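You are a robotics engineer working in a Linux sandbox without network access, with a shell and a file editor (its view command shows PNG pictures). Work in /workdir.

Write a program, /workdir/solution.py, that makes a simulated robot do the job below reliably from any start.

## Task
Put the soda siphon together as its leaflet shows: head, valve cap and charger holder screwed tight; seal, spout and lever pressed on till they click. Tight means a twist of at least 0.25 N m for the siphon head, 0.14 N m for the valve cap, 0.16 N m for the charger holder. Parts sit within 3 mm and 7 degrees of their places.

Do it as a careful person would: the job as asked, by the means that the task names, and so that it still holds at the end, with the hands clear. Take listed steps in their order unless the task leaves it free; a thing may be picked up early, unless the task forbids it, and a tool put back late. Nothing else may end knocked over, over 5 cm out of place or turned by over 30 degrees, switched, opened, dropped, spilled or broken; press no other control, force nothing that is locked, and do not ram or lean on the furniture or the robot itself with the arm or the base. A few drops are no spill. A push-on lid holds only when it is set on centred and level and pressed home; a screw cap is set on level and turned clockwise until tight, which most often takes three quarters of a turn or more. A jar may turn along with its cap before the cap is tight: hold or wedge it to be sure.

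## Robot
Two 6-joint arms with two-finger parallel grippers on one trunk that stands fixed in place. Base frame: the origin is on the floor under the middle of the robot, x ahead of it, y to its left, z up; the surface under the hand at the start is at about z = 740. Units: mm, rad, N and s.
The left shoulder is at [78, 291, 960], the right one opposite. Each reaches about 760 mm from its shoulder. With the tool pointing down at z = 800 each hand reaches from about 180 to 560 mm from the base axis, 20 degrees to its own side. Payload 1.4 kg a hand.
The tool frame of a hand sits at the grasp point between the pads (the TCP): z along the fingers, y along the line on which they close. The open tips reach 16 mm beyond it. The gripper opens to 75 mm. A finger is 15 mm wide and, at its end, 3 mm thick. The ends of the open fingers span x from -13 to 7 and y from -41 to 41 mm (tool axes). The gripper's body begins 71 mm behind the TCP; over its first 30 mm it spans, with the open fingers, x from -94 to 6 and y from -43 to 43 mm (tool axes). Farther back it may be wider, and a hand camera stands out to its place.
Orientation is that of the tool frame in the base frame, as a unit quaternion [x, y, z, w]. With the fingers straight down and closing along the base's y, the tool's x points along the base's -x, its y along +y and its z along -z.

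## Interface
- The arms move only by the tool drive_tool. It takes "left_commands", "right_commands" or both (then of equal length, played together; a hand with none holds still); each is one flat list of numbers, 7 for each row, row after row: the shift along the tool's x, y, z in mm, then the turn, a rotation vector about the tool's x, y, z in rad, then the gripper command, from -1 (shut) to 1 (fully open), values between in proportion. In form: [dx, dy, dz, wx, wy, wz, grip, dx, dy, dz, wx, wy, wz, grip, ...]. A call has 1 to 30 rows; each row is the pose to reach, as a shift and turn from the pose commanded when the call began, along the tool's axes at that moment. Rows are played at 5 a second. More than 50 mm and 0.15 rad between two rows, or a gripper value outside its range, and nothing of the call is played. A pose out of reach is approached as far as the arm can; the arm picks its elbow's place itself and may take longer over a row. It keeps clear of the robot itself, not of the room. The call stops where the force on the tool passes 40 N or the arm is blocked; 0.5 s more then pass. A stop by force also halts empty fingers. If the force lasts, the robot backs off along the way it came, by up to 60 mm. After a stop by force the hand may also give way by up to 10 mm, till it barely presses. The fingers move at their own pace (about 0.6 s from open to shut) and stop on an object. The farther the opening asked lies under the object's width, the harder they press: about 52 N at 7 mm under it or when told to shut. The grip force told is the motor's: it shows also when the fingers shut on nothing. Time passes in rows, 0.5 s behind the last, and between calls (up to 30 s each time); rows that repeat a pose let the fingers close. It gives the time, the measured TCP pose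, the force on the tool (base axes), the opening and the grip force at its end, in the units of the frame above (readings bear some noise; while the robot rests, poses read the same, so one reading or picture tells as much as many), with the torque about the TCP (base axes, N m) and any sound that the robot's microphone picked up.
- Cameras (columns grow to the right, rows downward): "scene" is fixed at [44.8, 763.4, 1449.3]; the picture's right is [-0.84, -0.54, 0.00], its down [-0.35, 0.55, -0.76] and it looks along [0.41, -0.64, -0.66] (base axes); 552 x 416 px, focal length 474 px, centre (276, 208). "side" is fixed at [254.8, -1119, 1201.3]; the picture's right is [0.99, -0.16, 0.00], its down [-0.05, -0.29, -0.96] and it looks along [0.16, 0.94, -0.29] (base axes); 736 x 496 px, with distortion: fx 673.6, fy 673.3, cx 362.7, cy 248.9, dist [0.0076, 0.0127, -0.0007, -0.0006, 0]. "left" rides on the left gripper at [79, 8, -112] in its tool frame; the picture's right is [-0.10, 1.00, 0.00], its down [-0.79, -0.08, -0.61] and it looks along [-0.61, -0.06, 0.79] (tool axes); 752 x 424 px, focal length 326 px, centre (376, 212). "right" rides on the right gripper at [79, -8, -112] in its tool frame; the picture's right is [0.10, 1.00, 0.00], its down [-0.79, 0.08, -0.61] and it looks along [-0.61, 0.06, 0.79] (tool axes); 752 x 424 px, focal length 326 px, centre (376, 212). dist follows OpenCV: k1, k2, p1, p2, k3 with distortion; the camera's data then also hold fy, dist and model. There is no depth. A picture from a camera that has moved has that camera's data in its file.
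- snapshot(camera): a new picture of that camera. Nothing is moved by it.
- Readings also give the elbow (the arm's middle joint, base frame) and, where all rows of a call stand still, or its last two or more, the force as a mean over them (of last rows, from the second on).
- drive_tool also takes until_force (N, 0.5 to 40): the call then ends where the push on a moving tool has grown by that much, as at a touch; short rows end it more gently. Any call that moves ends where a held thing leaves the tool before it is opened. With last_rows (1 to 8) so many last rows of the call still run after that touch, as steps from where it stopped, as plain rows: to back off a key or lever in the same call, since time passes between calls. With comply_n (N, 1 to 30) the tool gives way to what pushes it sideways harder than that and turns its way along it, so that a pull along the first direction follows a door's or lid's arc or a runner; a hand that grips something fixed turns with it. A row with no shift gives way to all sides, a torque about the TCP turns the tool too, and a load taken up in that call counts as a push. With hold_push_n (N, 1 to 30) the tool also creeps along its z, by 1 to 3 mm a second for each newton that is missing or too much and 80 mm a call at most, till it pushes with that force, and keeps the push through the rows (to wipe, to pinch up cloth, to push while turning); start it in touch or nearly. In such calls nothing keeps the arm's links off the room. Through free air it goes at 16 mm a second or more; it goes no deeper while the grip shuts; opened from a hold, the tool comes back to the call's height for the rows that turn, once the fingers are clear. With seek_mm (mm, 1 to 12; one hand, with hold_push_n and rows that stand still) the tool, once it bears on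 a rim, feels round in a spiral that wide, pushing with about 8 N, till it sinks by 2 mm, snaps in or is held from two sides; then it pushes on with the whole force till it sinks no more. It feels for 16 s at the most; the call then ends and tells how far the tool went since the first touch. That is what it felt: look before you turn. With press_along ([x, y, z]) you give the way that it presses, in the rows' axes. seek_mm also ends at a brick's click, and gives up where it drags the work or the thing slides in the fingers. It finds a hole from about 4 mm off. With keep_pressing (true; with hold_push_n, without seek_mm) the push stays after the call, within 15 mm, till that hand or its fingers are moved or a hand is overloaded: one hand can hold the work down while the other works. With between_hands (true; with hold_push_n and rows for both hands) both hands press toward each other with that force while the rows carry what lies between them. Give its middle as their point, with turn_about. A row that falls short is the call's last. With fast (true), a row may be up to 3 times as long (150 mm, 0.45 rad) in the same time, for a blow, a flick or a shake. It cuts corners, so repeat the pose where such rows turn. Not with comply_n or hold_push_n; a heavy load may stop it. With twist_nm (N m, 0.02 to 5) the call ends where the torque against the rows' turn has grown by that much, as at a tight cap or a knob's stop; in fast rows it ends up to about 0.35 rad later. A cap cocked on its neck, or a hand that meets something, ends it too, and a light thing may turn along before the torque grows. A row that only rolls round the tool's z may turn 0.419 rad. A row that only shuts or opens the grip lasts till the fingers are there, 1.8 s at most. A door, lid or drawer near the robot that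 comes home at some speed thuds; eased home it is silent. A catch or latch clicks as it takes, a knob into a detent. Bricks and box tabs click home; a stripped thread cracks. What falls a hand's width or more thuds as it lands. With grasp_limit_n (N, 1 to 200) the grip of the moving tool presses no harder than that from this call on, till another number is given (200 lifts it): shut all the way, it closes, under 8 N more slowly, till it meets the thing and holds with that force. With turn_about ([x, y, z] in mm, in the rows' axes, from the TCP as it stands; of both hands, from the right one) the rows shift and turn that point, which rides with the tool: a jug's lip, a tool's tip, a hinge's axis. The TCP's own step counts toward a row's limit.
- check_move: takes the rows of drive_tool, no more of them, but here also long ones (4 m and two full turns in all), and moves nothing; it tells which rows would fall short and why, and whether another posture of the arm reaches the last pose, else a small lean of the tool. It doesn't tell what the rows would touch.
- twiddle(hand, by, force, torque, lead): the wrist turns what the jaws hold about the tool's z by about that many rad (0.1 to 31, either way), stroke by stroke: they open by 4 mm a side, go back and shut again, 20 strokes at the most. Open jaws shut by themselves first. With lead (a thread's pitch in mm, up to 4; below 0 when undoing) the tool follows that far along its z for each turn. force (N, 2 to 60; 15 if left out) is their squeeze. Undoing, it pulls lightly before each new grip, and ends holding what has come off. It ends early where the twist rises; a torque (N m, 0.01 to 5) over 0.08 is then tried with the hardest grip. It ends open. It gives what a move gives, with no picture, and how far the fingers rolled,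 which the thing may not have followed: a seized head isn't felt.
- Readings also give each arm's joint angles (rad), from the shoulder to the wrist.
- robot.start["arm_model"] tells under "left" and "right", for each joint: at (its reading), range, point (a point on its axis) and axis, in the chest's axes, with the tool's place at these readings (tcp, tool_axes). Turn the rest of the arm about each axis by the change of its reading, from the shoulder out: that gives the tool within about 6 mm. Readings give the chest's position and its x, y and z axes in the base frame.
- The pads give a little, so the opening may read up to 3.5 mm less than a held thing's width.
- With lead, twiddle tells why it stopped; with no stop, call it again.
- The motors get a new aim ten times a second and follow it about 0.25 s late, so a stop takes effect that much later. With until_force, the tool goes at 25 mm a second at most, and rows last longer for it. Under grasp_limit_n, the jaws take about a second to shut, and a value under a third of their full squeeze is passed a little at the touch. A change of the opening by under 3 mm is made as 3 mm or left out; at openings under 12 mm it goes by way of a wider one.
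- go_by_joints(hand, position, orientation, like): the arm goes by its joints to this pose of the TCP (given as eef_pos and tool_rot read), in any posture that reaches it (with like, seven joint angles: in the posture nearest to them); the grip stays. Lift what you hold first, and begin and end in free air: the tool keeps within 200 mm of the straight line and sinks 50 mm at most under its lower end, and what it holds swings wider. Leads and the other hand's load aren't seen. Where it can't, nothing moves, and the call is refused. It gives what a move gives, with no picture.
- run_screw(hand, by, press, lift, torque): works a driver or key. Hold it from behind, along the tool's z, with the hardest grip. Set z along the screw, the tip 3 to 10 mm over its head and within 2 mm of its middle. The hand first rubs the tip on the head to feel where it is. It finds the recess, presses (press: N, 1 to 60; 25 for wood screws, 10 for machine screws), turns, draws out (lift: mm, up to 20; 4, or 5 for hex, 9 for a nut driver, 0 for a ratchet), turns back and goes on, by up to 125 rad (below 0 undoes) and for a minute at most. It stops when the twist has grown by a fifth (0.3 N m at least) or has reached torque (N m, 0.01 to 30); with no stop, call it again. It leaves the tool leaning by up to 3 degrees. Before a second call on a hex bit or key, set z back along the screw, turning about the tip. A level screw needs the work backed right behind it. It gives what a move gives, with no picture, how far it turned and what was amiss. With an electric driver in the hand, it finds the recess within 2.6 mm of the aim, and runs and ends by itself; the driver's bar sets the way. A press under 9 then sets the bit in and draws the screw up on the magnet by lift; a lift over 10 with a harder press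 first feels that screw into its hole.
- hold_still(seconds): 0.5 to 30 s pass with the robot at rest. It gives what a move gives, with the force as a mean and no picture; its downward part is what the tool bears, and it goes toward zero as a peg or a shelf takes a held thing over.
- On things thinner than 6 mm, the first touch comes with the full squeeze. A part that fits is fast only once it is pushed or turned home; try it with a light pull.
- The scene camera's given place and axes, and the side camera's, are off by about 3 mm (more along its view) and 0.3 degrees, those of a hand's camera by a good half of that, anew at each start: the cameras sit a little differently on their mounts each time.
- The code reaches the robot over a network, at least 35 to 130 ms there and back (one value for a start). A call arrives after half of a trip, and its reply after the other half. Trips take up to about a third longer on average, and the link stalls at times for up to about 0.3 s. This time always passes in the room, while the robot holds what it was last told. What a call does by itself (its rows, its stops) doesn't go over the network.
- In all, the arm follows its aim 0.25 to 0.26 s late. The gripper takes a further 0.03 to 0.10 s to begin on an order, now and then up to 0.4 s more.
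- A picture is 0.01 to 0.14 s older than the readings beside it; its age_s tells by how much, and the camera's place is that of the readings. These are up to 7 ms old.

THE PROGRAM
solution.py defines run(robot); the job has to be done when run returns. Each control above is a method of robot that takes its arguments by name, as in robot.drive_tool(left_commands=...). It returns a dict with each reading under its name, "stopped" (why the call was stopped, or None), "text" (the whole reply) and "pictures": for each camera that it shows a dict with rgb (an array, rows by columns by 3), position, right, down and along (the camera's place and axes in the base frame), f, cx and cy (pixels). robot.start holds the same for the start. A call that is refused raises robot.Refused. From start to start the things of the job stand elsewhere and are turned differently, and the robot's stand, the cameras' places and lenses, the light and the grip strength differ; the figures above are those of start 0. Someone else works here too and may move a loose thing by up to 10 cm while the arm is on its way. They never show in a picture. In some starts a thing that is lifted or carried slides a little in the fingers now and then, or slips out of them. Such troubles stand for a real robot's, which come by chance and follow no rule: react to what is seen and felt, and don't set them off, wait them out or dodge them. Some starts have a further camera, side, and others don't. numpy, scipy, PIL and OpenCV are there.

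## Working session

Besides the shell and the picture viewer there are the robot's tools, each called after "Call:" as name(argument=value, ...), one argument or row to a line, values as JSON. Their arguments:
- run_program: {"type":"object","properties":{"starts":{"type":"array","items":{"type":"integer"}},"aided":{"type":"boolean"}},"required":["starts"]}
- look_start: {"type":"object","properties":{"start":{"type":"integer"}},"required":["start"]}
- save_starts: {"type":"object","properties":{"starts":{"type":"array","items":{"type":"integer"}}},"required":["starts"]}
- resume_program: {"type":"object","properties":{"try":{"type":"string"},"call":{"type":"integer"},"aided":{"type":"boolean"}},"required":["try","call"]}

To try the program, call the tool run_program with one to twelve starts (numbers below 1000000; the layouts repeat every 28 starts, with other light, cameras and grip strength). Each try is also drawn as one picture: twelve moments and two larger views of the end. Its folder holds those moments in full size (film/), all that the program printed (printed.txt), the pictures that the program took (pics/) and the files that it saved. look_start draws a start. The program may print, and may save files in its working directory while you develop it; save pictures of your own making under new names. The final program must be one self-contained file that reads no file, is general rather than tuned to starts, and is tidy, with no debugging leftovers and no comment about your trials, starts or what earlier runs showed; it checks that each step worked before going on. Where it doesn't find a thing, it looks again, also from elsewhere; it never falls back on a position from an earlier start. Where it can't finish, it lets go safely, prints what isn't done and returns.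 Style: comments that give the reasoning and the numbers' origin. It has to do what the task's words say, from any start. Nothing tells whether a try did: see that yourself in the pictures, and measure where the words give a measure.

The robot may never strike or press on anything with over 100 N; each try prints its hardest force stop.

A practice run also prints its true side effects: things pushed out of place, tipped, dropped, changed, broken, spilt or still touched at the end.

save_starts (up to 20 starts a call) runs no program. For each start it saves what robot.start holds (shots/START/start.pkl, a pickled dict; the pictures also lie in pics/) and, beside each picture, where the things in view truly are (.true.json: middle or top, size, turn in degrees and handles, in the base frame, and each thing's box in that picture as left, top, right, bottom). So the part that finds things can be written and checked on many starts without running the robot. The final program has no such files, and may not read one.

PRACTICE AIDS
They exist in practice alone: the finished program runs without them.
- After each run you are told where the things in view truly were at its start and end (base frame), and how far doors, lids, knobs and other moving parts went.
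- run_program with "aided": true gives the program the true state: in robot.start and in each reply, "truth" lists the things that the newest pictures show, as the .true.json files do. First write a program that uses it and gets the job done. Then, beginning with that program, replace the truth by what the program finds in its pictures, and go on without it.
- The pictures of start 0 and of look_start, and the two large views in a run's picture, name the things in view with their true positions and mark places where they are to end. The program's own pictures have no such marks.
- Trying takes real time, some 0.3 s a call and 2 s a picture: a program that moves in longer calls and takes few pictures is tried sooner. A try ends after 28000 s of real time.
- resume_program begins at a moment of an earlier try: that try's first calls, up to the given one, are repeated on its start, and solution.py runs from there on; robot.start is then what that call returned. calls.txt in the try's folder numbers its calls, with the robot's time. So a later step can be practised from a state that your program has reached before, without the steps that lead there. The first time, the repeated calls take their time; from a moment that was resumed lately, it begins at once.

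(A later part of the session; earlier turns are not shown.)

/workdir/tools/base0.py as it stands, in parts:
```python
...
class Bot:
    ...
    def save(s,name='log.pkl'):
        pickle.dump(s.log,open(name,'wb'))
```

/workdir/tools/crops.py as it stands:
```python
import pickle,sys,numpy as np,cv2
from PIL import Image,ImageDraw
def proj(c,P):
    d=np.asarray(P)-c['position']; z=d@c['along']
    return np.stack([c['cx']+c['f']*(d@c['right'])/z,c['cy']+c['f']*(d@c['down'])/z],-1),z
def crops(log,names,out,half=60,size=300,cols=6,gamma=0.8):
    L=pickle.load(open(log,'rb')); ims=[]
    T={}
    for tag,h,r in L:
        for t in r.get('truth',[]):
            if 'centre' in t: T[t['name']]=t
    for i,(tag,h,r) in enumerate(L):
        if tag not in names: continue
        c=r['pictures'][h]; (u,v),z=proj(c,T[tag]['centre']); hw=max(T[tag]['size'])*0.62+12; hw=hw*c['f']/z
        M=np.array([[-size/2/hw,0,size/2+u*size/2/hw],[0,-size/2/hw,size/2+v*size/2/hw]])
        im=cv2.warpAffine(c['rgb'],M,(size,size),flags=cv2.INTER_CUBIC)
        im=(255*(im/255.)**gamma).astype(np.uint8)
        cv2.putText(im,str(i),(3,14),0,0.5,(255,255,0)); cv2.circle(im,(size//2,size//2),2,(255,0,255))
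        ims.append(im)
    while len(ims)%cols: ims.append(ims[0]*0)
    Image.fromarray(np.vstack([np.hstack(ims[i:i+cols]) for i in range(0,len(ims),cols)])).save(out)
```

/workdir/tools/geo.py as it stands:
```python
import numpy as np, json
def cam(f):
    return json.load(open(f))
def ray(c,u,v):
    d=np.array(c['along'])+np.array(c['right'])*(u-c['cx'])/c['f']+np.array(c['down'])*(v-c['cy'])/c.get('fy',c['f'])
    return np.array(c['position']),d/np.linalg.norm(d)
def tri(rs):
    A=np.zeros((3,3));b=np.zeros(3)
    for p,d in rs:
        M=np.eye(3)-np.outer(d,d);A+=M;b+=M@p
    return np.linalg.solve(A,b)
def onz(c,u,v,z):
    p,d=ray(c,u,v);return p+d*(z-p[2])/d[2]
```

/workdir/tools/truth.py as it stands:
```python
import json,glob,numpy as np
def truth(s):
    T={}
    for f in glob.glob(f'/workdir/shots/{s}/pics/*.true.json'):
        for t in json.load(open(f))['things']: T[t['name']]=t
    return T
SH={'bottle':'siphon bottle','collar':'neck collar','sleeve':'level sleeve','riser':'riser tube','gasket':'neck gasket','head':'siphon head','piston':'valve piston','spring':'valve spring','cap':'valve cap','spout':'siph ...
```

Call:
run_program(
  starts=[13],
  aided=true,
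)

```text
start 13: the program ran to its end; ended at 97 s after 83 calls; force stops 0; side effects: none; picture: runs/007_start13/film.png
truly, at the start (base frame, mm): siphon bottle middle [512.0, -115.0, 832.0], turned -107.0 degrees; neck collar middle [464.0, 234.0, 744.0], turned 60.0 degrees; level sleeve middle [307.0, 373.0, 769.0], turned -75.0 degrees; riser tube middle [581.0, 161.0, 750.0], turned 3.0 degrees; neck gasket middle [382.0, 479.0, 743.0], turned -8.0 degrees; valve piston middle [363.0, -3.0, 758.0], turned 90.0 degrees; valve spring middle [386.0, -136.0, 746.0], turned -150.0 degrees; gas charger middle [380.0, 350.0, 772.0], turned -60.0 degrees; siphon head middle [265.0, 173.0, 771.0], turned -176.0 degrees; valve cap middle [355.0, -59.0, 747.0], turned 54.0 degrees; inlet seal middle [372.0, -220.0, 745.0], turned -72.0 degrees; charger holder middle [469.0, 143.0, 756.0], turned 107.0 degrees; siphon spout middle [226.0, 62.0, 747.0], turned -106.0 degrees; siphon lever middle [246.0, -66.0, 749.0], turned 100.0 degrees
truly, at the end (base frame, mm): siphon bottle middle [512.0, -115.0, 832.0], turned -107.0 degrees; neck collar middle [464.0, 234.0, 744.0], turned 60.0 degrees; level sleeve middle [307.0, 373.0, 769.0], turned -75.0 degrees; riser tube middle [581.0, 161.0, 750.0], turned 3.0 degrees; neck gasket middle [382.0, 479.0, 743.0], turned -8.0 degrees; valve piston middle [363.0, -3.0, 758.0], turned 90.0 degrees; valve spring middle [386.0, -136.0, 746.0], turned -150.0 degrees; gas charger middle [380.0, 350.0, 772.0], turned -60.0 degrees; siphon head middle [265.0, 173.0, 771.0], turned -176.0 degrees; valve cap middle [355.0, -59.0, 747.0], turned 54.0 degrees; inlet seal middle [372.0, -220.0, 745.0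], turned -72.0 degrees; charger holder middle [469.0, 143.0, 756.0], turned 107.0 degrees; siphon spout middle [226.0, 62.0, 747.0], turned -106.0 degrees; siphon lever middle [246.0, -66.0, 749.0], turned 100.0 degrees; draining block middle [476.0, 390.0, 759.0], turned -90.0 degrees; leaflet middle [743.0, 145.0, 873.0], turned -95.0 degrees
.  1.2 1.3] [-0.46 -0.23 -0.11] F [0.7, -0.2, -2.0] [-0.01, -0.05, -0.01] t 50.1
right to [ 300. -200.  850.] err [ 0.   1.5 -0.2] [0.44 0.3  0.32] F [-0.7, -0.6, 1.3] [0.02, 0.04, 0.04] t 52.5
right to [ 407.12 -135.17  782.  ] err [-1.32  0.17 -0.2 ] [ 0.48  0.44 -0.03] F [0.3, -0.3, 2.8] [0.03, 0.03, 0.01] t 54.2
right to [ 405.59 -141.99  782.  ] err [0.01 1.29 0.  ] [ 0.31 -0.14  0.43] F [-0.1, -1.5, 0.5] [0.05, 0.02, 0.05] t 55.7
right to [ 404.86 -128.    782.  ] err [-0.66 -0.4  -2.  ] [-0.39  0.27 -0.26] F [1.5, 1.5, -0.7] [-0.06, 0.04, -0.01] t 57.7
right to [ 300. -200.  850.] err [0.7 0.2 0.8] [ 0.14 -0.16  0.25] F [3.0, 2.1, -1.2] [-0.02, 0.0, 0.03] t 59.5
right to [ 330. -300. 1000.] err [ 0.3 -1.3 -0.1] [-0.34 -0.23 -0.57] F [-4.3, 1.1, -1.8] [-0.06, -0.04, -0.04] t 61.6
UNREACHABLE right [ 520.43 -100.89  960.  ] (None, -0.6147707249218064)
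UNREACHABLE right [ 508.52 -105.02  960.  ] (None, -0.1385098080137999)
right to [ 508.22 -107.86  960.  ] err [-1.52 -0.44  0.7 ] [ 0.42  0.33 -0.16] F [-6.2, -3.1, -2.0] [0.05, 0.09, 0.0] t 64.2
UNREACHABLE right [ 526.36 -107.    960.  ] (None, -0.6171413201453589)
right to [ 330. -300. 1000.] err [ 2.1 -0.7  0. ] [ 0.   -0.34 -0.46] F [2.7, -0.6, 2.4] [-0.03, -0.03, -0.01] t 66.8
right to [ 370. -260.  900.] err [-0.9 -0.3  0.5] [ 0.21  0.1  -0.31] F [2.8, -0.3, 1.6] [0.0, -0.01, -0.09] t 69.2
right to [ 370. -260.  830.] err [ 1.1 -0.2  0.3] [ 0.1   0.05 -0.2 ] F [0.4, 0.1, 2.5] [0.01, 0.04, -0.02] t 70.6
right to [ 330. -300. 1000.] err [ 0.   0.8 -2.5] [ 0.   -0.23  0.34] F [-2.3, 0.5, -2.6] [0.02, -0.04, 0.03] t 73.0
right to [ 300. -130.  900.] err [-0.1 -0.4 -0.5] [-0.31  0.18 -0.39] F [1.3, -0.7, 1.7] [-0.05, 0.08, -0.02] t 76.4
left to [330.  50. 900.] err [-0.8  3.9  2.9] [-0.46  0.   -0.57] F [-4.8, 2.3, -0.7] [-0.02, 0.03, -0.04] t 79.9
left to [330.  50. 900.] err [1.1 3.2 2.4] [-0.34 -0.11 -0.34] F [-0.8, 0.3, 0.0] [-0.02, 0.02, 0.01] t 82.0
left to [330.  50. 900.] err [0.3 2.4 2.1] [-0.45 -0.19  0.23] F [-0.2, 1.0, 0.3] [0.02, -0.01, 0.07] t 84.9
left to [330.  50. 900.] err [-0.6  1.5  1.1] [0.08 0.08 0.4 ] F [3.4, -2.8, -0.6] [0.01, -0.02, 0.04] t 87.7
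left to [330.  50. 900.] err [-0.1  1.3  1.6] [-0.08  0.08  0.16] F [-1.8, 1.6, 0.0] [0.01, -0.05, 0.03] t 89.6
left to [330.  50. 900.] err [-0.1  1.4  1.5] [-0.16 -0.    0.16] F [0.9, -1.3, 0.4] [-0.04, -0.02, 0.03] t 91.5
left to [330.  50. 900.] err [-1.4  1.4  0.8] [ 0.08  0.41 -0.84] F [2.8, -2.4, 0.6] [0.01, 0.04, -0.02] t 96.9
```

```bash
cd /workdir; grep -c . runs/006_start13/printed.txt; grep 'STOP\|UNR' runs/006_start13/printed.txt; python3 -c "
import sys;sys.path.insert(0,'tools')
from crops import *
crops('runs/006_start13/log.pkl',['gas charger','level sleeve','valve spring','riser tube','siphon bottle'],'view/b.png',size=280,cols=6,gamma=0.7)
L=pickle.load(open('runs/006_start13/log.pkl','rb'))
ims=[(255*(r['pictures'][h]['rgb'][::-1,::-1]/255)**.6).astype(np.uint8) for t,h,r in L if t=='gripper']+[(255*(r['pictures'][h]['rgb'][::-1,::-1]/255)**.6).astype(np.uint8) for t,h,r in L if t=='own'][1:2]
Image.fromarray(np.vstack([np.hstack(ims[i:i+2]) for i in range(0,8,2)])).save('view/a.png')
"
```

```text
grep: runs/006_start13/printed.txt: No such file or directory
grep: runs/006_start13/printed.txt: No such file or directory
Traceback (most recent call last):
  File "<string>", line 4, in <module>
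    crops('runs/006_start13/log.pkl',['gas charger','level sleeve','valve spring','riser tube','siphon bottle'],'view/b.png',size=280,cols=6,gamma=0.7)
    ~~~~~^^^^^^^^^^^^^^^^^^^^^^^^^^^^^^^^^^^^^^^^^^^^^^^^^^^^^^^^^^^^^^^^^^^^^^^^^^^^^^^^^^^^^^^^^^^^^^^^^^^^^^^^^^^^^^^^^^^^^^^^^^^^^^^^^^^^^^^^^^^^^^
  File "/workdir/tools/crops.py", line 7, in crops
    L=pickle.load(open(log,'rb')); ims=[]
                  ~~~~^^^^^^^^^^
FileNotFoundError: [Errno 2] No such file or directory: 'runs/006_start13/log.pkl'
```

View /workdir/view/a.png

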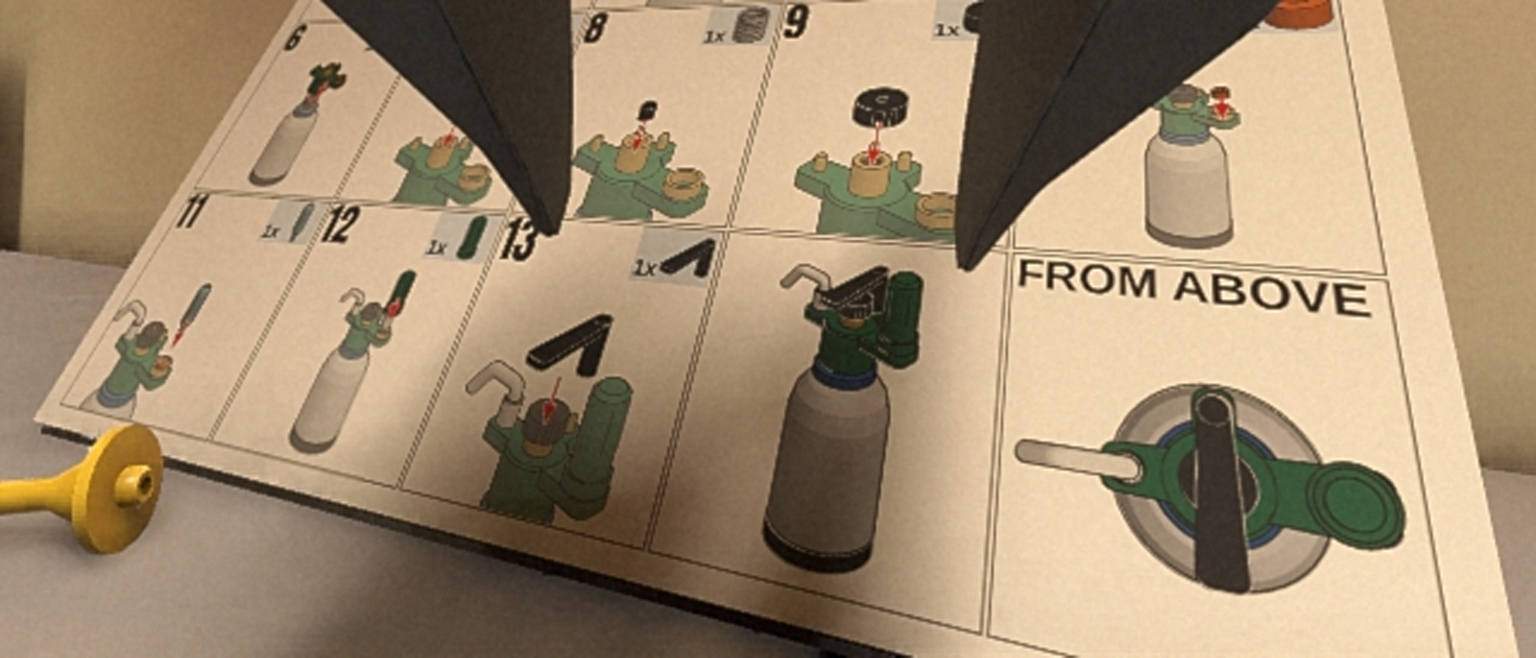

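View /workdir/view/b.png

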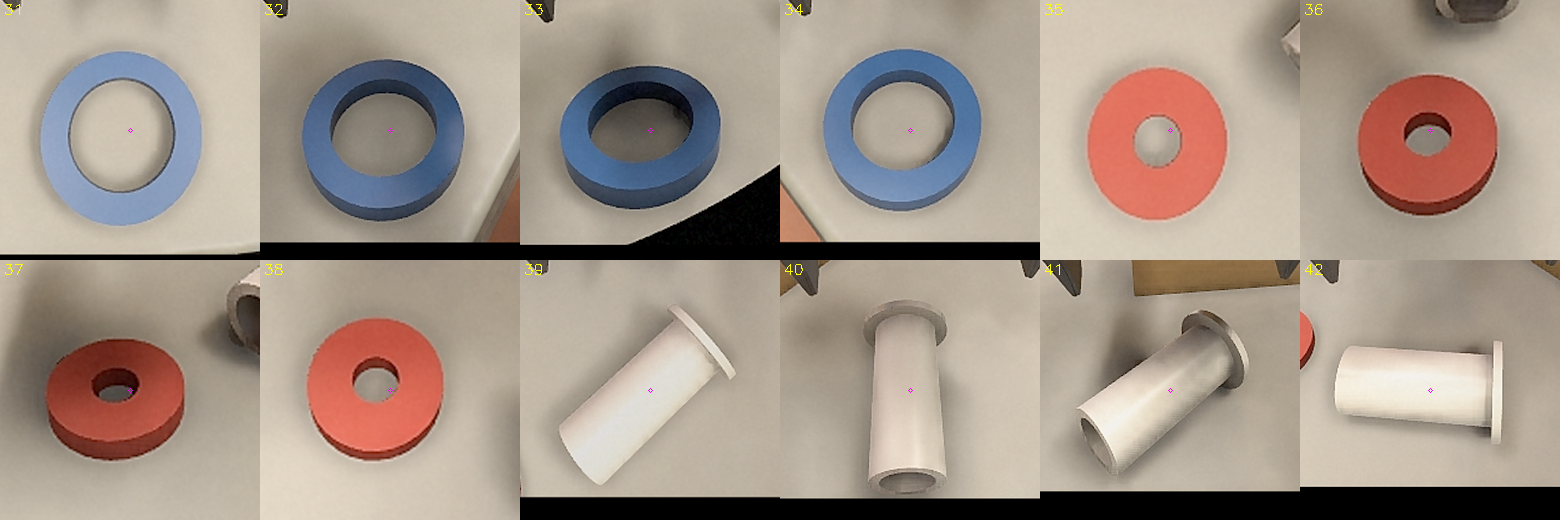

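```bash
cd /workdir; grep 'STOP\|UNR' runs/007_start13/printed.txt; python3 -c "
import sys;sys.path.insert(0,'tools')
from crops import *
crops('runs/007_start13/log.pkl',['gas charger','level sleeve','valve spring','riser tube','siphon bottle'],'view/b.png',size=260,cols=6,gamma=0.7)
L=pickle.load(open('runs/007_start13/log.pkl','rb'))
ims=[(255*(r['pictures'][h]['rgb'][::-1,::-1]/255)**.6).astype(np.uint8) for t,h,r in L if t=='gripper']+[(255*(r['pictures'][h]['rgb'][::-1,::-1]/255)**.6).astype(np.uint8) for t,h,r in L if t=='own'][1:2]
Image.fromarray(np.vstack([np.hstack(ims[i:i+2]) for i in range(0,8,2)])).save('view/a.png')
"
```

```text
STOP None ["left hand out of reach, approached as far as the arm can: row 1 (row 1: the arm would meet the robot's body; short by 3.0 mm and 0.052 rad)"]
STOP None ["left hand out of reach, approached as far as the arm can: row 1 (row 1: the arm would meet the robot's body; short by 5.0 mm and 0.122 rad)"]
STOP None ["left hand out of reach, approached as far as the arm can: row 1 (row 1: the arm would meet the robot's body; short by 3.0 mm and 0.105 rad)"]
STOP None ["left hand out of reach, approached as far as the arm can: row 1 (row 1: the arm would meet the robot's body; short by 3.0 mm and 0.122 rad)"]
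STOP None ["left hand out of reach, approached as far as the arm can: row 8 (row 8: the arm would meet the robot's body; short by 4.0 mm and 0.035 rad)"]
STOP None ["left hand out of reach, approached as far as the arm can: row 6 (row 6: the arm would meet the robot's body; short by 9.0 mm and 0.087 rad)"]
UNREACHABLE left [582.43 153.   830.  ] (None, -0.5961327684934389)
UNREACHABLE left [574.79 155.76 830.  ] (None, -0.41681483157204124)
UNREACHABLE right [ 520.43 -100.89  960.  ] (None, -0.6147707249218064)
UNREACHABLE right [ 508.52 -105.02  960.  ] (None, -0.1385098080137999)
UNREACHABLE right [ 526.36 -107.    960.  ] (None, -0.6171413201453589)
```

View /workdir/view/a.png

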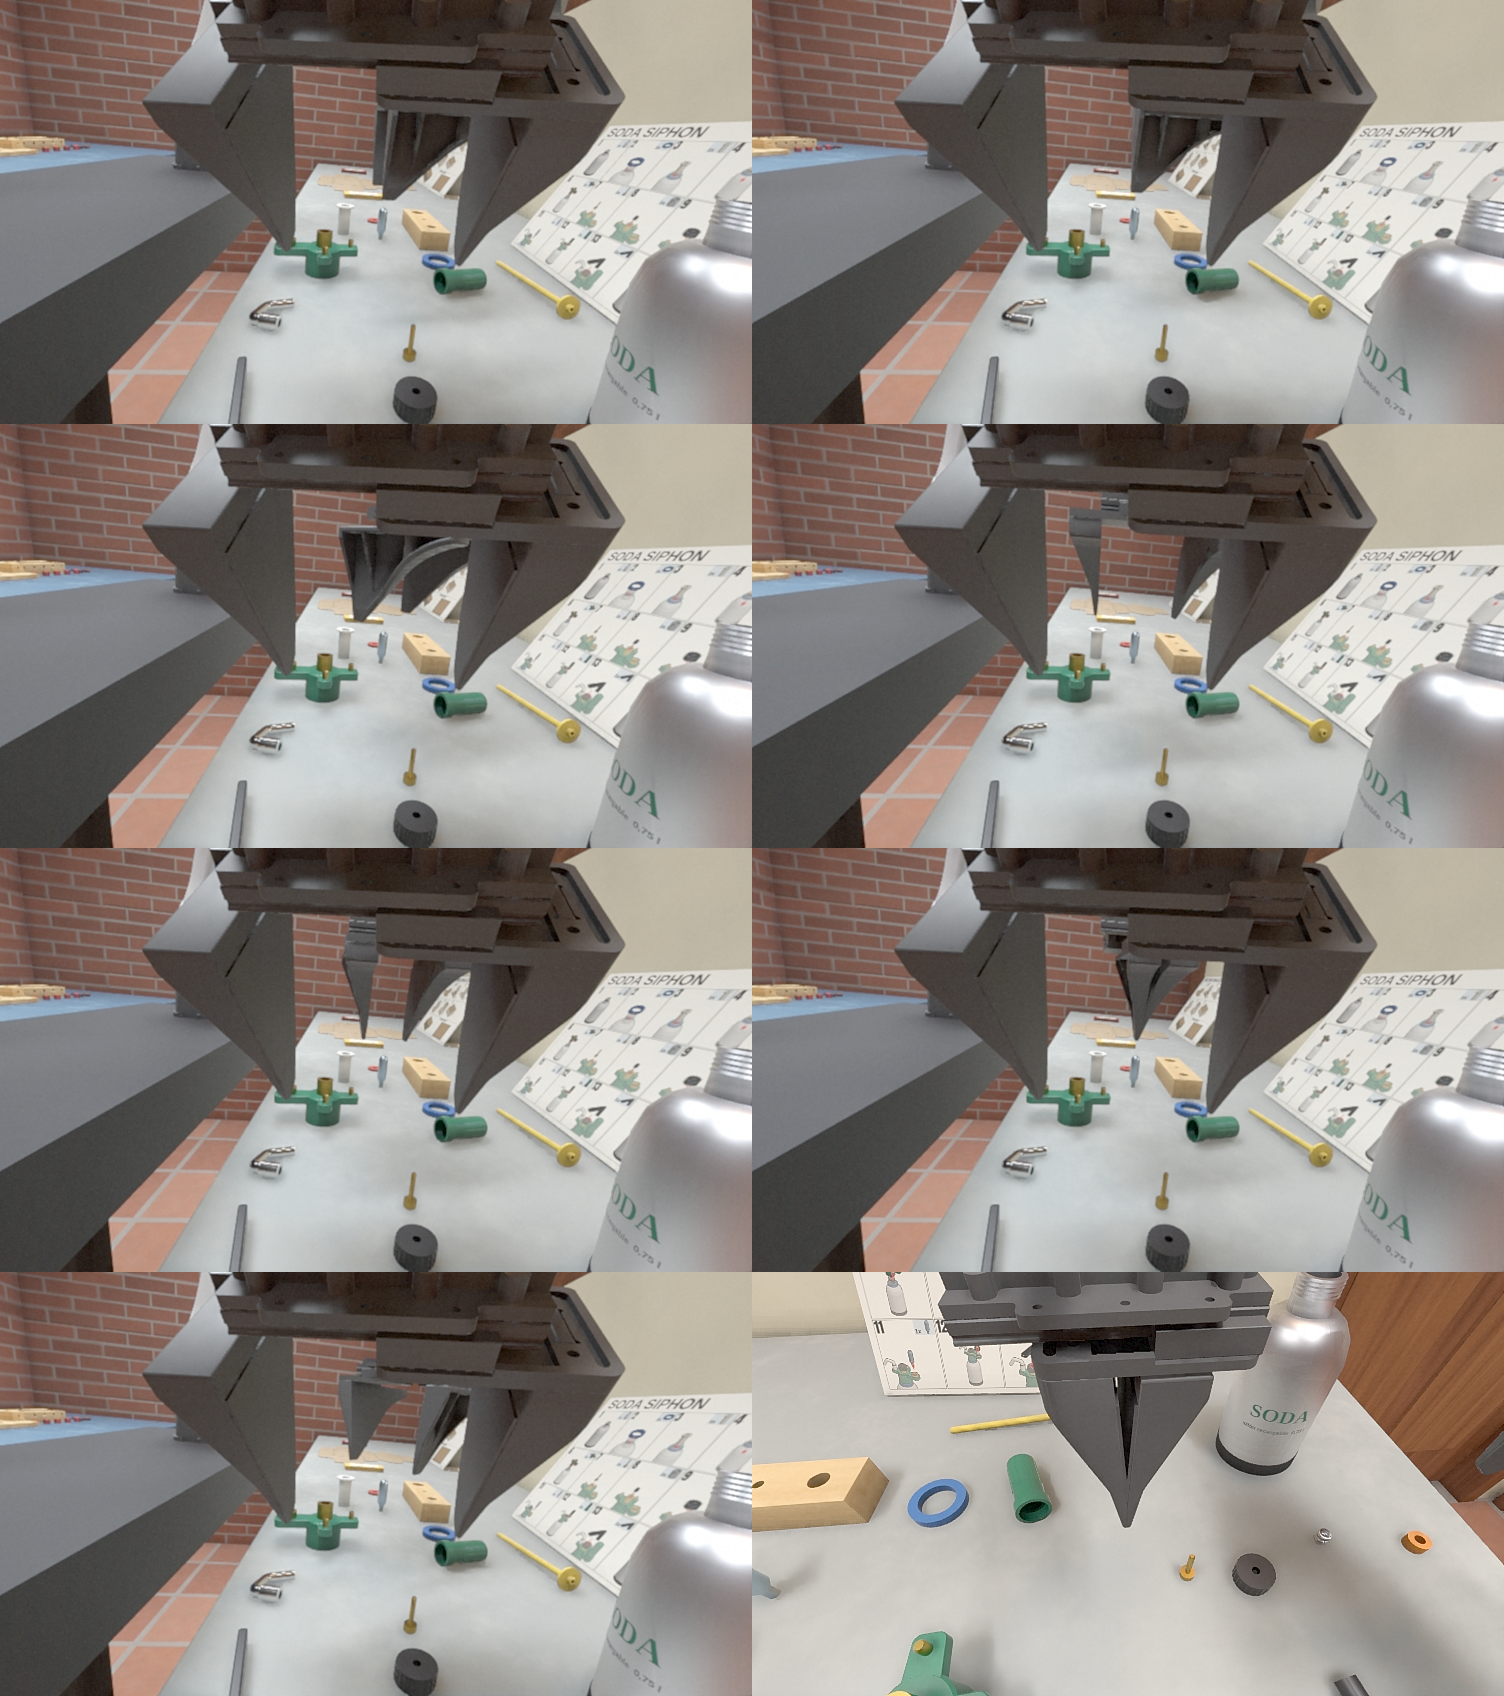

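View /workdir/view/b.png

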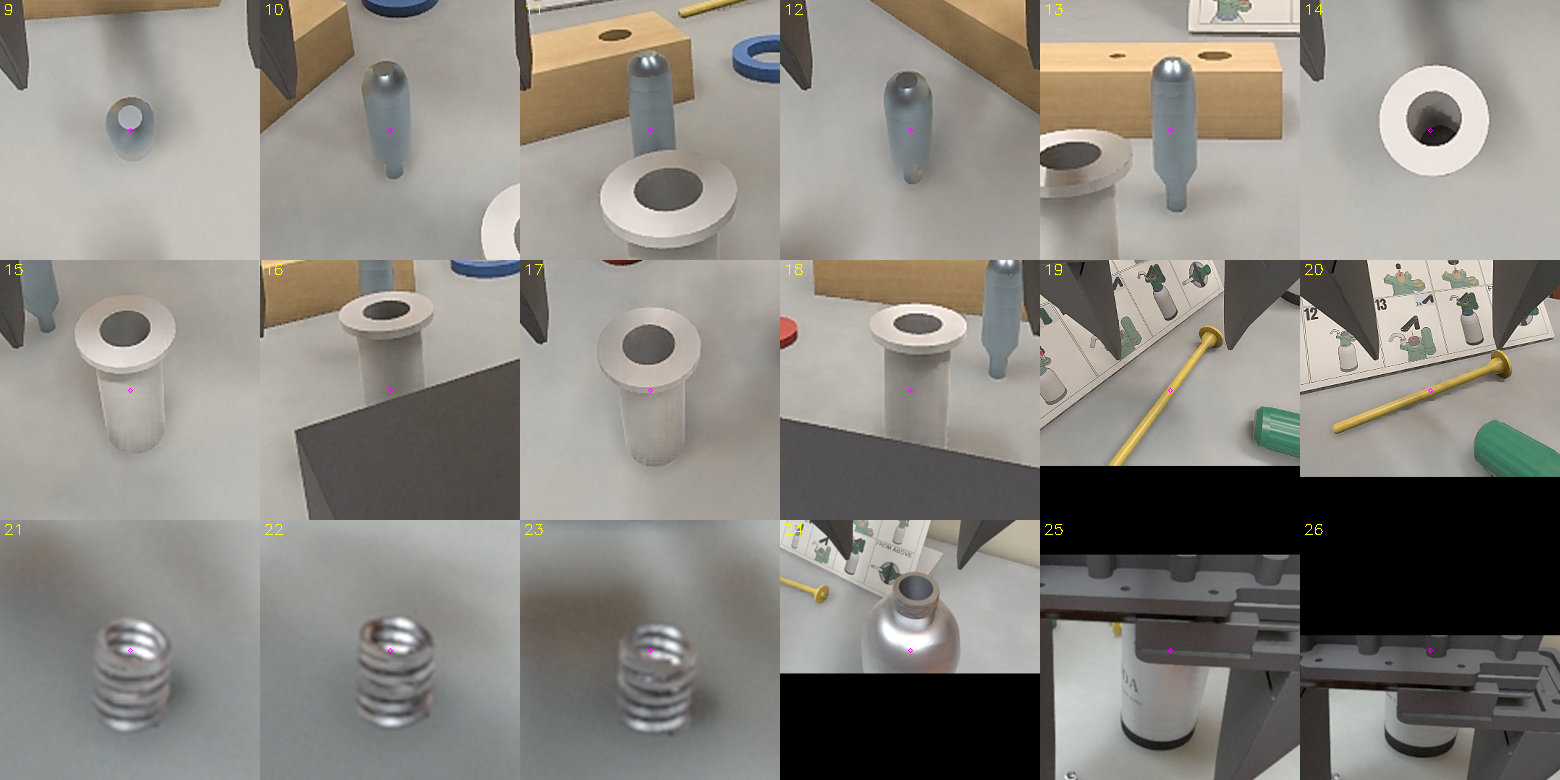

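```bash
cd /workdir; mkdir -p src
cat > src/a_geometry.py <<'E'
import math

import cv2
import numpy as np
from scipy.optimize import linear_sum_assignment
from scipy.spatial import ConvexHull


# ---------------------------------------------------------------------------
# Poses: 4 x 4 matrices, in mm
# ---------------------------------------------------------------------------

UP = np.array([0.0, 0.0, 1.0])
TABLE = 740.0  # height of the table, from the task


def unit(v):
    return v / np.linalg.norm(v, axis=-1, keepdims=True)


def rot(vector):
    """Rotation matrix of a rotation vector."""
    return cv2.Rodrigues(np.asarray(vector, float))[0]


def rotvec(R):
    return cv2.Rodrigues(np.ascontiguousarray(R[:3, :3]))[0].ravel()


def pose(p=(0, 0, 0), R=None):
    T = np.eye(4)
    T[:3, 3] = p
    if R is not None:
        T[:3, :3] = R[:3, :3]
    return T


def turn(axis, degrees):
    """A turn about the x, y or z axis, as a pose."""
    c, s = math.cos(math.radians(degrees)), math.sin(math.radians(degrees))
    i, j = {"x": (1, 2), "y": (2, 0), "z": (0, 1)}[axis]
    T = np.eye(4)
    T[i, i], T[i, j], T[j, i], T[j, j] = c, -s, s, c
    return T


def shift(x=0.0, y=0.0, z=0.0):
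    return pose((x, y, z))


def inv(T):
    return pose(-T[:3, :3].T @ T[:3, 3], T[:3, :3].T)


def apply(T, points):
    return np.asarray(points, float) @ T[:3, :3].T + T[:3, 3]


def nudge(T, d):
    """T shifted by d[:3] and turned about its own origin by d[3:], in the outer axes."""
    return pose(T[:3, 3] + d[:3], rot(d[3:]) @ T[:3, :3])


def gap(A, B):
    """The six numbers d for which nudge(A, d) is B."""
    return np.r_[B[:3, 3] - A[:3, 3], rotvec(B[:3, :3] @ A[:3, :3].T)]


def blend(A, B, share):
    return nudge(A, gap(A, B) * share)


def angle(u, v):
    """Degrees between two directions."""
    return math.degrees(math.atan2(np.linalg.norm(np.cross(u, v)), np.dot(u, v)))


def swing(u, v):
    """The least rotation that takes direction u to direction v."""
    axis = np.cross(u, v)
    if np.linalg.norm(axis) < 1e-9:
        axis = np.cross(u, (0.6, 0.8, 0.0) if abs(u[2]) > 0.5 else UP)
    return rot(unit(axis) * math.radians(angle(u, v)))


def heading(v):
    return math.degrees(math.atan2(v[1], v[0]))


def wrap(degrees):
    return (degrees + 180) % 360 - 180


# ---------------------------------------------------------------------------
# Shapes: unions of turned profiles and convex blocks
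# ---------------------------------------------------------------------------

class Lathe:
    """A profile of (radius, height) corners turned about an axis; it runs from below, outward, up."""

    def __init__(self, colour, profile, at=(0, 0, 0), axis=UP, creases=True):
        self.colour, self.profile = colour, np.array(profile, float)
        self.frame = pose(at, swing(UP, unit(np.array(axis, float))))
        step = np.diff(self.profile, axis=0)
        slope = np.arctan2(step[:, 1], step[:, 0])
        bend = np.abs(wrap(np.degrees(slope - np.roll(slope, 1))))
        # Corners that bend by under 35 degrees are shaded smoothly and show no edge.
        self.rings = [c for c, b in zip(self.profile, bend) if creases and c[0] > 0 and b > 35]

    def cast(self, eye, rays):
        """Distance along each ray to the first of the cone faces."""
        eye = (eye - self.frame[:3, 3]) @ self.frame[:3, :3]
        rays = rays @ self.frame[:3, :3]
        (r0, z0), (dr, dz) = self.profile[:-1].T, np.diff(self.profile, axis=0).T
        oo, od, rise = eye[:2] @ eye[:2], (rays[:, :2] @ eye[:2])[:, None], rays[:, 2:]
        dd = 1 - rise ** 2
        a, b = dz * r0 + dr * (eye[2] - z0), dr * rise
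        best = np.full(len(rays), np.inf)
        with np.errstate(invalid="ignore", divide="ignore"):
            root = np.abs(dz) * np.sqrt(dz ** 2 * (od ** 2 - dd * oo) + dd * a * a - 2 * a * b * od + b * b * oo)
            for sign in (-1, 1):
                t = (a * b - dz ** 2 * od + sign * root) / (dz ** 2 * dd - b * b)
                r, z = np.sqrt(oo + t * (2 * od + t * dd)) - r0, eye[2] + t * rise - z0
                along = (r * dr + z * dz) / (dr ** 2 + dz ** 2)
                hit = (t > 0) & (along >= 0) & (along <= 1) & (np.abs(r * dz - z * dr) < 0.01)
                best = np.minimum(best, np.where(hit, t, np.inf).min(axis=1))
        return best

    def edges(self, eye, step):
        """Points and tangents of the rings and of the outline as seen from the eye."""
        eye = (eye - self.frame[:3, 3]) @ self.frame[:3, :3]
        points, tangents = [np.zeros((0, 3))], [np.zeros((0, 3))]
        for r, z in self.rings:
            a = np.linspace(0, 2 * np.pi, int(np.clip(2 * np.pi * r / step, 8, 72)), endpoint=False)
            points.append(np.c_[r * np.cos(a), r * np.sin(a), 0 * a + z])
            tangents.append(np.c_[-np.sin(a), np.cos(a), 0 * a])
        for (r0, z0), (dr, dz) in zip(self.profile, np.diff(self.profile, axis=0)):
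            reach, a = dz * math.hypot(eye[0], eye[1]), dz * r0 + dr * (eye[2] - z0)
            if reach > abs(a):
                n = int(np.clip(math.hypot(dr, dz) / step, 1, 40))
                s = (np.arange(n)[:, None] + 0.5) / n
                for sign in (-1, 1):
                    at = math.atan2(eye[1], eye[0]) + sign * math.acos(a / reach)
                    line = np.array([dr * math.cos(at), dr * math.sin(at), dz])
                    points.append([r0 * math.cos(at), r0 * math.sin(at), z0] + s * line)
                    tangents.append(np.tile(unit(line), (n, 1)))
        return apply(self.frame, np.vstack(points)), np.vstack(tangents) @ self.frame[:3, :3].T

    def skin(self, step):
        """Points all over the surface, at most a step apart."""
        points = []
        for a, b in zip(self.profile, self.profile[1:]):
            for r, z in np.linspace(a, b, int(np.linalg.norm(b - a) / step) + 1, endpoint=False):
                at = np.linspace(0, 2 * np.pi, int(2 * np.pi * r / step) + 3, endpoint=False)
                points.append(np.c_[r * np.cos(at), r * np.sin(at), 0 * at + z])
        return apply(self.frame, np.vstack(points))


class Block:
    """The convex hull of some corners."""

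    def __init__(self, colour, corners):
        hull = ConvexHull(np.array(corners, float))
        self.colour, self.corners, self.facets = colour, hull.points, hull.simplices
        self.planes = np.unique(hull.equations.round(5), axis=0)
        self.sides = [(hull.points[np.delete(facet, k)], hull.equations[i], hull.equations[j])
                      for i, facet in enumerate(hull.simplices) for k, j in enumerate(hull.neighbors[i])
                      if i < j and hull.equations[i, :3] @ hull.equations[j, :3] < 0.9999]

    def cast(self, eye, rays):
        facing = rays @ self.planes[:, :3].T
        with np.errstate(invalid="ignore", divide="ignore"):
            t = -(self.planes @ np.r_[eye, 1]) / facing
        enter, leave = np.where(facing < 0, t, 0).max(axis=1), np.where(facing >= 0, t, np.inf).min(axis=1)
        return np.where((enter > 0) & (enter <= leave), enter, np.inf)

    def edges(self, eye, step):
        points, tangents = [np.zeros((0, 3))], [np.zeros((0, 3))]
        for (a, b), one, other in self.sides:
            outline = (one @ np.r_[eye, 1]) * (other @ np.r_[eye, 1]) < 0
            n = int(min(np.linalg.norm(b - a) / step, 40))
            if n and (outline or one[:3] @ other[:3] < 0.6):
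                points.append(a + (np.arange(n)[:, None] + 0.5) / n * (b - a))
                tangents.append(np.tile(unit(b - a), (n, 1)))
        return np.vstack(points), np.vstack(tangents)

    def skin(self, step):
        points = []
        for a, b, c in self.corners[self.facets]:
            n = int(max(np.linalg.norm(b - a), np.linalg.norm(c - a), np.linalg.norm(c - b)) / step) + 1
            i, j = np.triu_indices(n + 1)
            points.append(a + i[:, None] / n * (b - a) + (n - j)[:, None] / n * (c - a))
        return np.vstack(points)

    def distance(self, points):
        """A lower bound of each point's distance from the block; below zero inside it."""
        return (points @ self.planes[:, :3].T + self.planes[:, 3]).max(axis=1)


def box(colour, x, y, z):
    return Block(colour, [(a, b, c) for a in x for b in y for c in z])


def ring(colour, inner, outer, low, high, at=(0, 0, 0)):
    return Lathe(colour, [(inner, low), (outer, low), (outer, high), (inner, high)] + [(inner, low)] * (inner > 0), at)


def thinned(points, step):
    """One point of each cell of a grid."""
    return points[np.unique(np.floor(points / step), axis=0, return_index=True)[1]]


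class Shape:
    def __init__(self, *solids, step=5.0):
        self.solids = solids
        self.skin = thinned(np.vstack([s.skin(step) for s in solids]), step * 0.7)
        self.middle = (self.skin.min(axis=0) + self.skin.max(axis=0)) / 2
        self.radius = np.linalg.norm(self.skin - self.middle, axis=1).max() + 1

    def cast(self, T, eye, rays):
        """For rays from the eye to this shape at pose T: the distance to it, and its colour there."""
        eye, rays = (eye - T[:3, 3]) @ T[:3, :3], rays @ T[:3, :3]
        depth, colour = np.full(len(rays), np.inf), np.zeros(len(rays), int)
        to = self.middle - eye
        near = np.flatnonzero(to @ to - np.maximum(rays @ to, 0) ** 2 < self.radius ** 2)
        if len(near):
            t = np.array([s.cast(eye, rays[near]) for s in self.solids])
            depth[near] = t.min(axis=0)
            colour[near] = np.array([s.colour for s in self.solids])[t.argmin(axis=0)] * np.isfinite(depth[near])
        return depth, colour

    def edges(self, T, eye, step):
        """Edge points and tangents in the shape's own frame, hidden ones included."""
        found = [s.edges((eye - T[:3, 3]) @ T[:3, :3], step) for s in self.solids]
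        return np.vstack([p for p, _ in found]), np.vstack([t for _, t in found])


def cast(bodies, eye, rays):
    """Distance and colour of the nearest of some (shape, pose) bodies along each ray."""
    depth, colour = np.full(len(rays), np.inf), np.zeros(len(rays), int)
    for shape, T in bodies:
        d, c = shape.cast(T, eye, rays)
        colour = np.where(d < depth, c, colour)
        depth = np.minimum(d, depth)
    return depth, colour
E
python3 - <<'E'
import pickle,numpy as np,cv2
from PIL import Image
L=pickle.load(open('/workdir/runs/007_start13/log.pkl','rb'))
own=[r for t,h,r in L if t=='own']
print([r['left_gripper_width'] for r in own])
ims=[]
for k in (3,4,5):
    im=(255*(own[k]['pictures']['left']['rgb'][140:,100:660]/255)**.55).astype(np.uint8)
    im=cv2.resize(im,None,fx=2,fy=2,interpolation=cv2.INTER_CUBIC)
    for u in range(100,660,20):
        cv2.line(im,(2*(u-100),0),(2*(u-100),6),(255,0,0)); 
        if u%40==0: cv2.putText(im,str(u),(2*(u-100)-10,18),0,0.35,(255,0,0))
    for v in range(140,424,20):
        cv2.line(im,(0,2*(v-140)),(6,2*(v-140)),(255,0,0)); cv2.putText(im,str(v),(8,2*(v-140)+4),0,0.35,(255,0,0))
    ims.append(im)
Image.fromarray(np.vstack(ims)).save('/workdir/view/a.png')
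E
```

```text
[75.1, 0.0, 75.1, 75.1, 38.1, 0.0, 74.7]
```

View /workdir/view/a.png

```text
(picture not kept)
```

```bash
cd /workdir; ls src tools; python3 - <<'E'
import sys; sys.path.insert(0,'/workdir/tools')
import pickle,numpy as np
from scipy.spatial.transform import Rotation as Rot
from geo import *
np.set_printoptions(precision=4,suppress=True,linewidth=200)
L=pickle.load(open('/workdir/runs/007_start13/log.pkl','rb'))
for H in ('left','right'):
  M=[]
  for t,h,r in L:
    if h!=H: continue
    c=r['pictures'][h]; R=Rot.from_quat(r[h+'_tool_rot']).as_matrix()
    M.append(np.r_[R.T@(c['position']-r[h+'_eef_pos']),R.T@c['right'],R.T@c['down'],R.T@c['along']])
  M=np.array(M); print(H,M.mean(0),M.std(0))
  if H=='left': m=M.mean(0)
c=dict(position=m[:3],right=m[3:6],down=m[6:9],along=m[9:],f=326.2,cx=375.5,cy=211.5)
def t(name,sg,obs):
    rs=[]
    for w,(u,v) in obs.items():
        p,d=ray(c,u,v); rs.append((p-[0,sg*w/2,0],d))
    print(name,tri(rs).round(1))
t('tip-',-1,{75:(294,176.5),0:(375.5,168.5)})
t('outer base-',-1,{75:(157,326),38:(220.5,324),0:(291.5,320.5)})
t('inner base-',-1,{75:(224.5,323),38:(290,320.5),0:(363.5,317)})
t('outer knee-',-1,{75:(167.5,305.5),38:(230,298.5),0:(296,296.5)})
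t('concave-',-1,{75:(266,212.5),38:(309,210),0:(360,209)})
t('tip+',1,{75:(464.5,161),0:(379,168.5)})
t('rack+',1,{75:(389,321),38:(320.5,323),0:(246,329)})
t('outer+',1,{75:(632.5,329),38:(552.5,337),0:(472.5,344.5)})
# far edge of the inner faces lies in the plane y=+-37.5
for u,v in ((301,190),(303,215),(302,280),(301,360),(237,298),(280,205)):
    p,d=ray(c,u,v); print((u,v),(p+d*(-37.5-p[1])/d[1]).round(1))
for u,v in ((459.5,175),(462,205),(470,270),(478,312),(523,282),(485,205)):
    p,d=ray(c,u,v); print((u,v),(p+d*(37.5-p[1])/d[1]).round(1))
E
```

```text
src:
a_geometry.py

tools:
base0.py
crops.py
geo.py
kin.py
kin_probe.py
lay.py
lay2.py
sheet.py
truth.py
left [  79.2809    8.0043 -112.1881   -0.0965    0.9953    0.0008   -0.7868   -0.0758   -0.6125   -0.6096   -0.0598    0.7905] [0.2823 0.2892 0.1869 0.001  0.0001 0.0011 0.0007 0.001  0.0009 0.001  0.001  0.0007]
right [  79.0264   -7.8138 -112.4456    0.0984    0.9952   -0.0002   -0.7874    0.0777   -0.6115   -0.6085    0.0604    0.7913] [0.1618 0.1107 0.1126 0.0008 0.0001 0.001  0.0005 0.0007 0.0006 0.0006 0.001  0.0004]
tip- [ 4.8  0.7 15.6]
outer base- [  6.1 -21.7 -61.4]
inner base- [  6.3  -2.4 -61.7]
outer knee- [  7.3 -21.3 -54.7]
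concave- [  4.1  -5.8 -10.9]
tip+ [ 6.   2.3 13.9]
rack+ [  6.4 -32.9 -63.4]
outer+ [  4.5  24.  -69.1]
(301, 190) [ -7.1 -37.5  21.8]
(303, 215) [-17.1 -37.5  14.4]
(302, 280) [-35.  -37.5 -11.8]
(301, 360) [-54.5 -37.5 -39.8]
(237, 298) [  8.9 -37.5 -55.3]
(280, 205) [  5.7 -37.5  -7.8]
(459.5, 175) [ 0.7 37.5 11.4]
(462, 205) [-9.6 37.5  2.9]
(470, 270) [-27.5  37.5 -18.8]
(478, 312) [-34.   37.5 -34.9]
(523, 282) [ 14.3  37.5 -60.2]
(485, 205) [ 12.3  37.5 -26.3]
```

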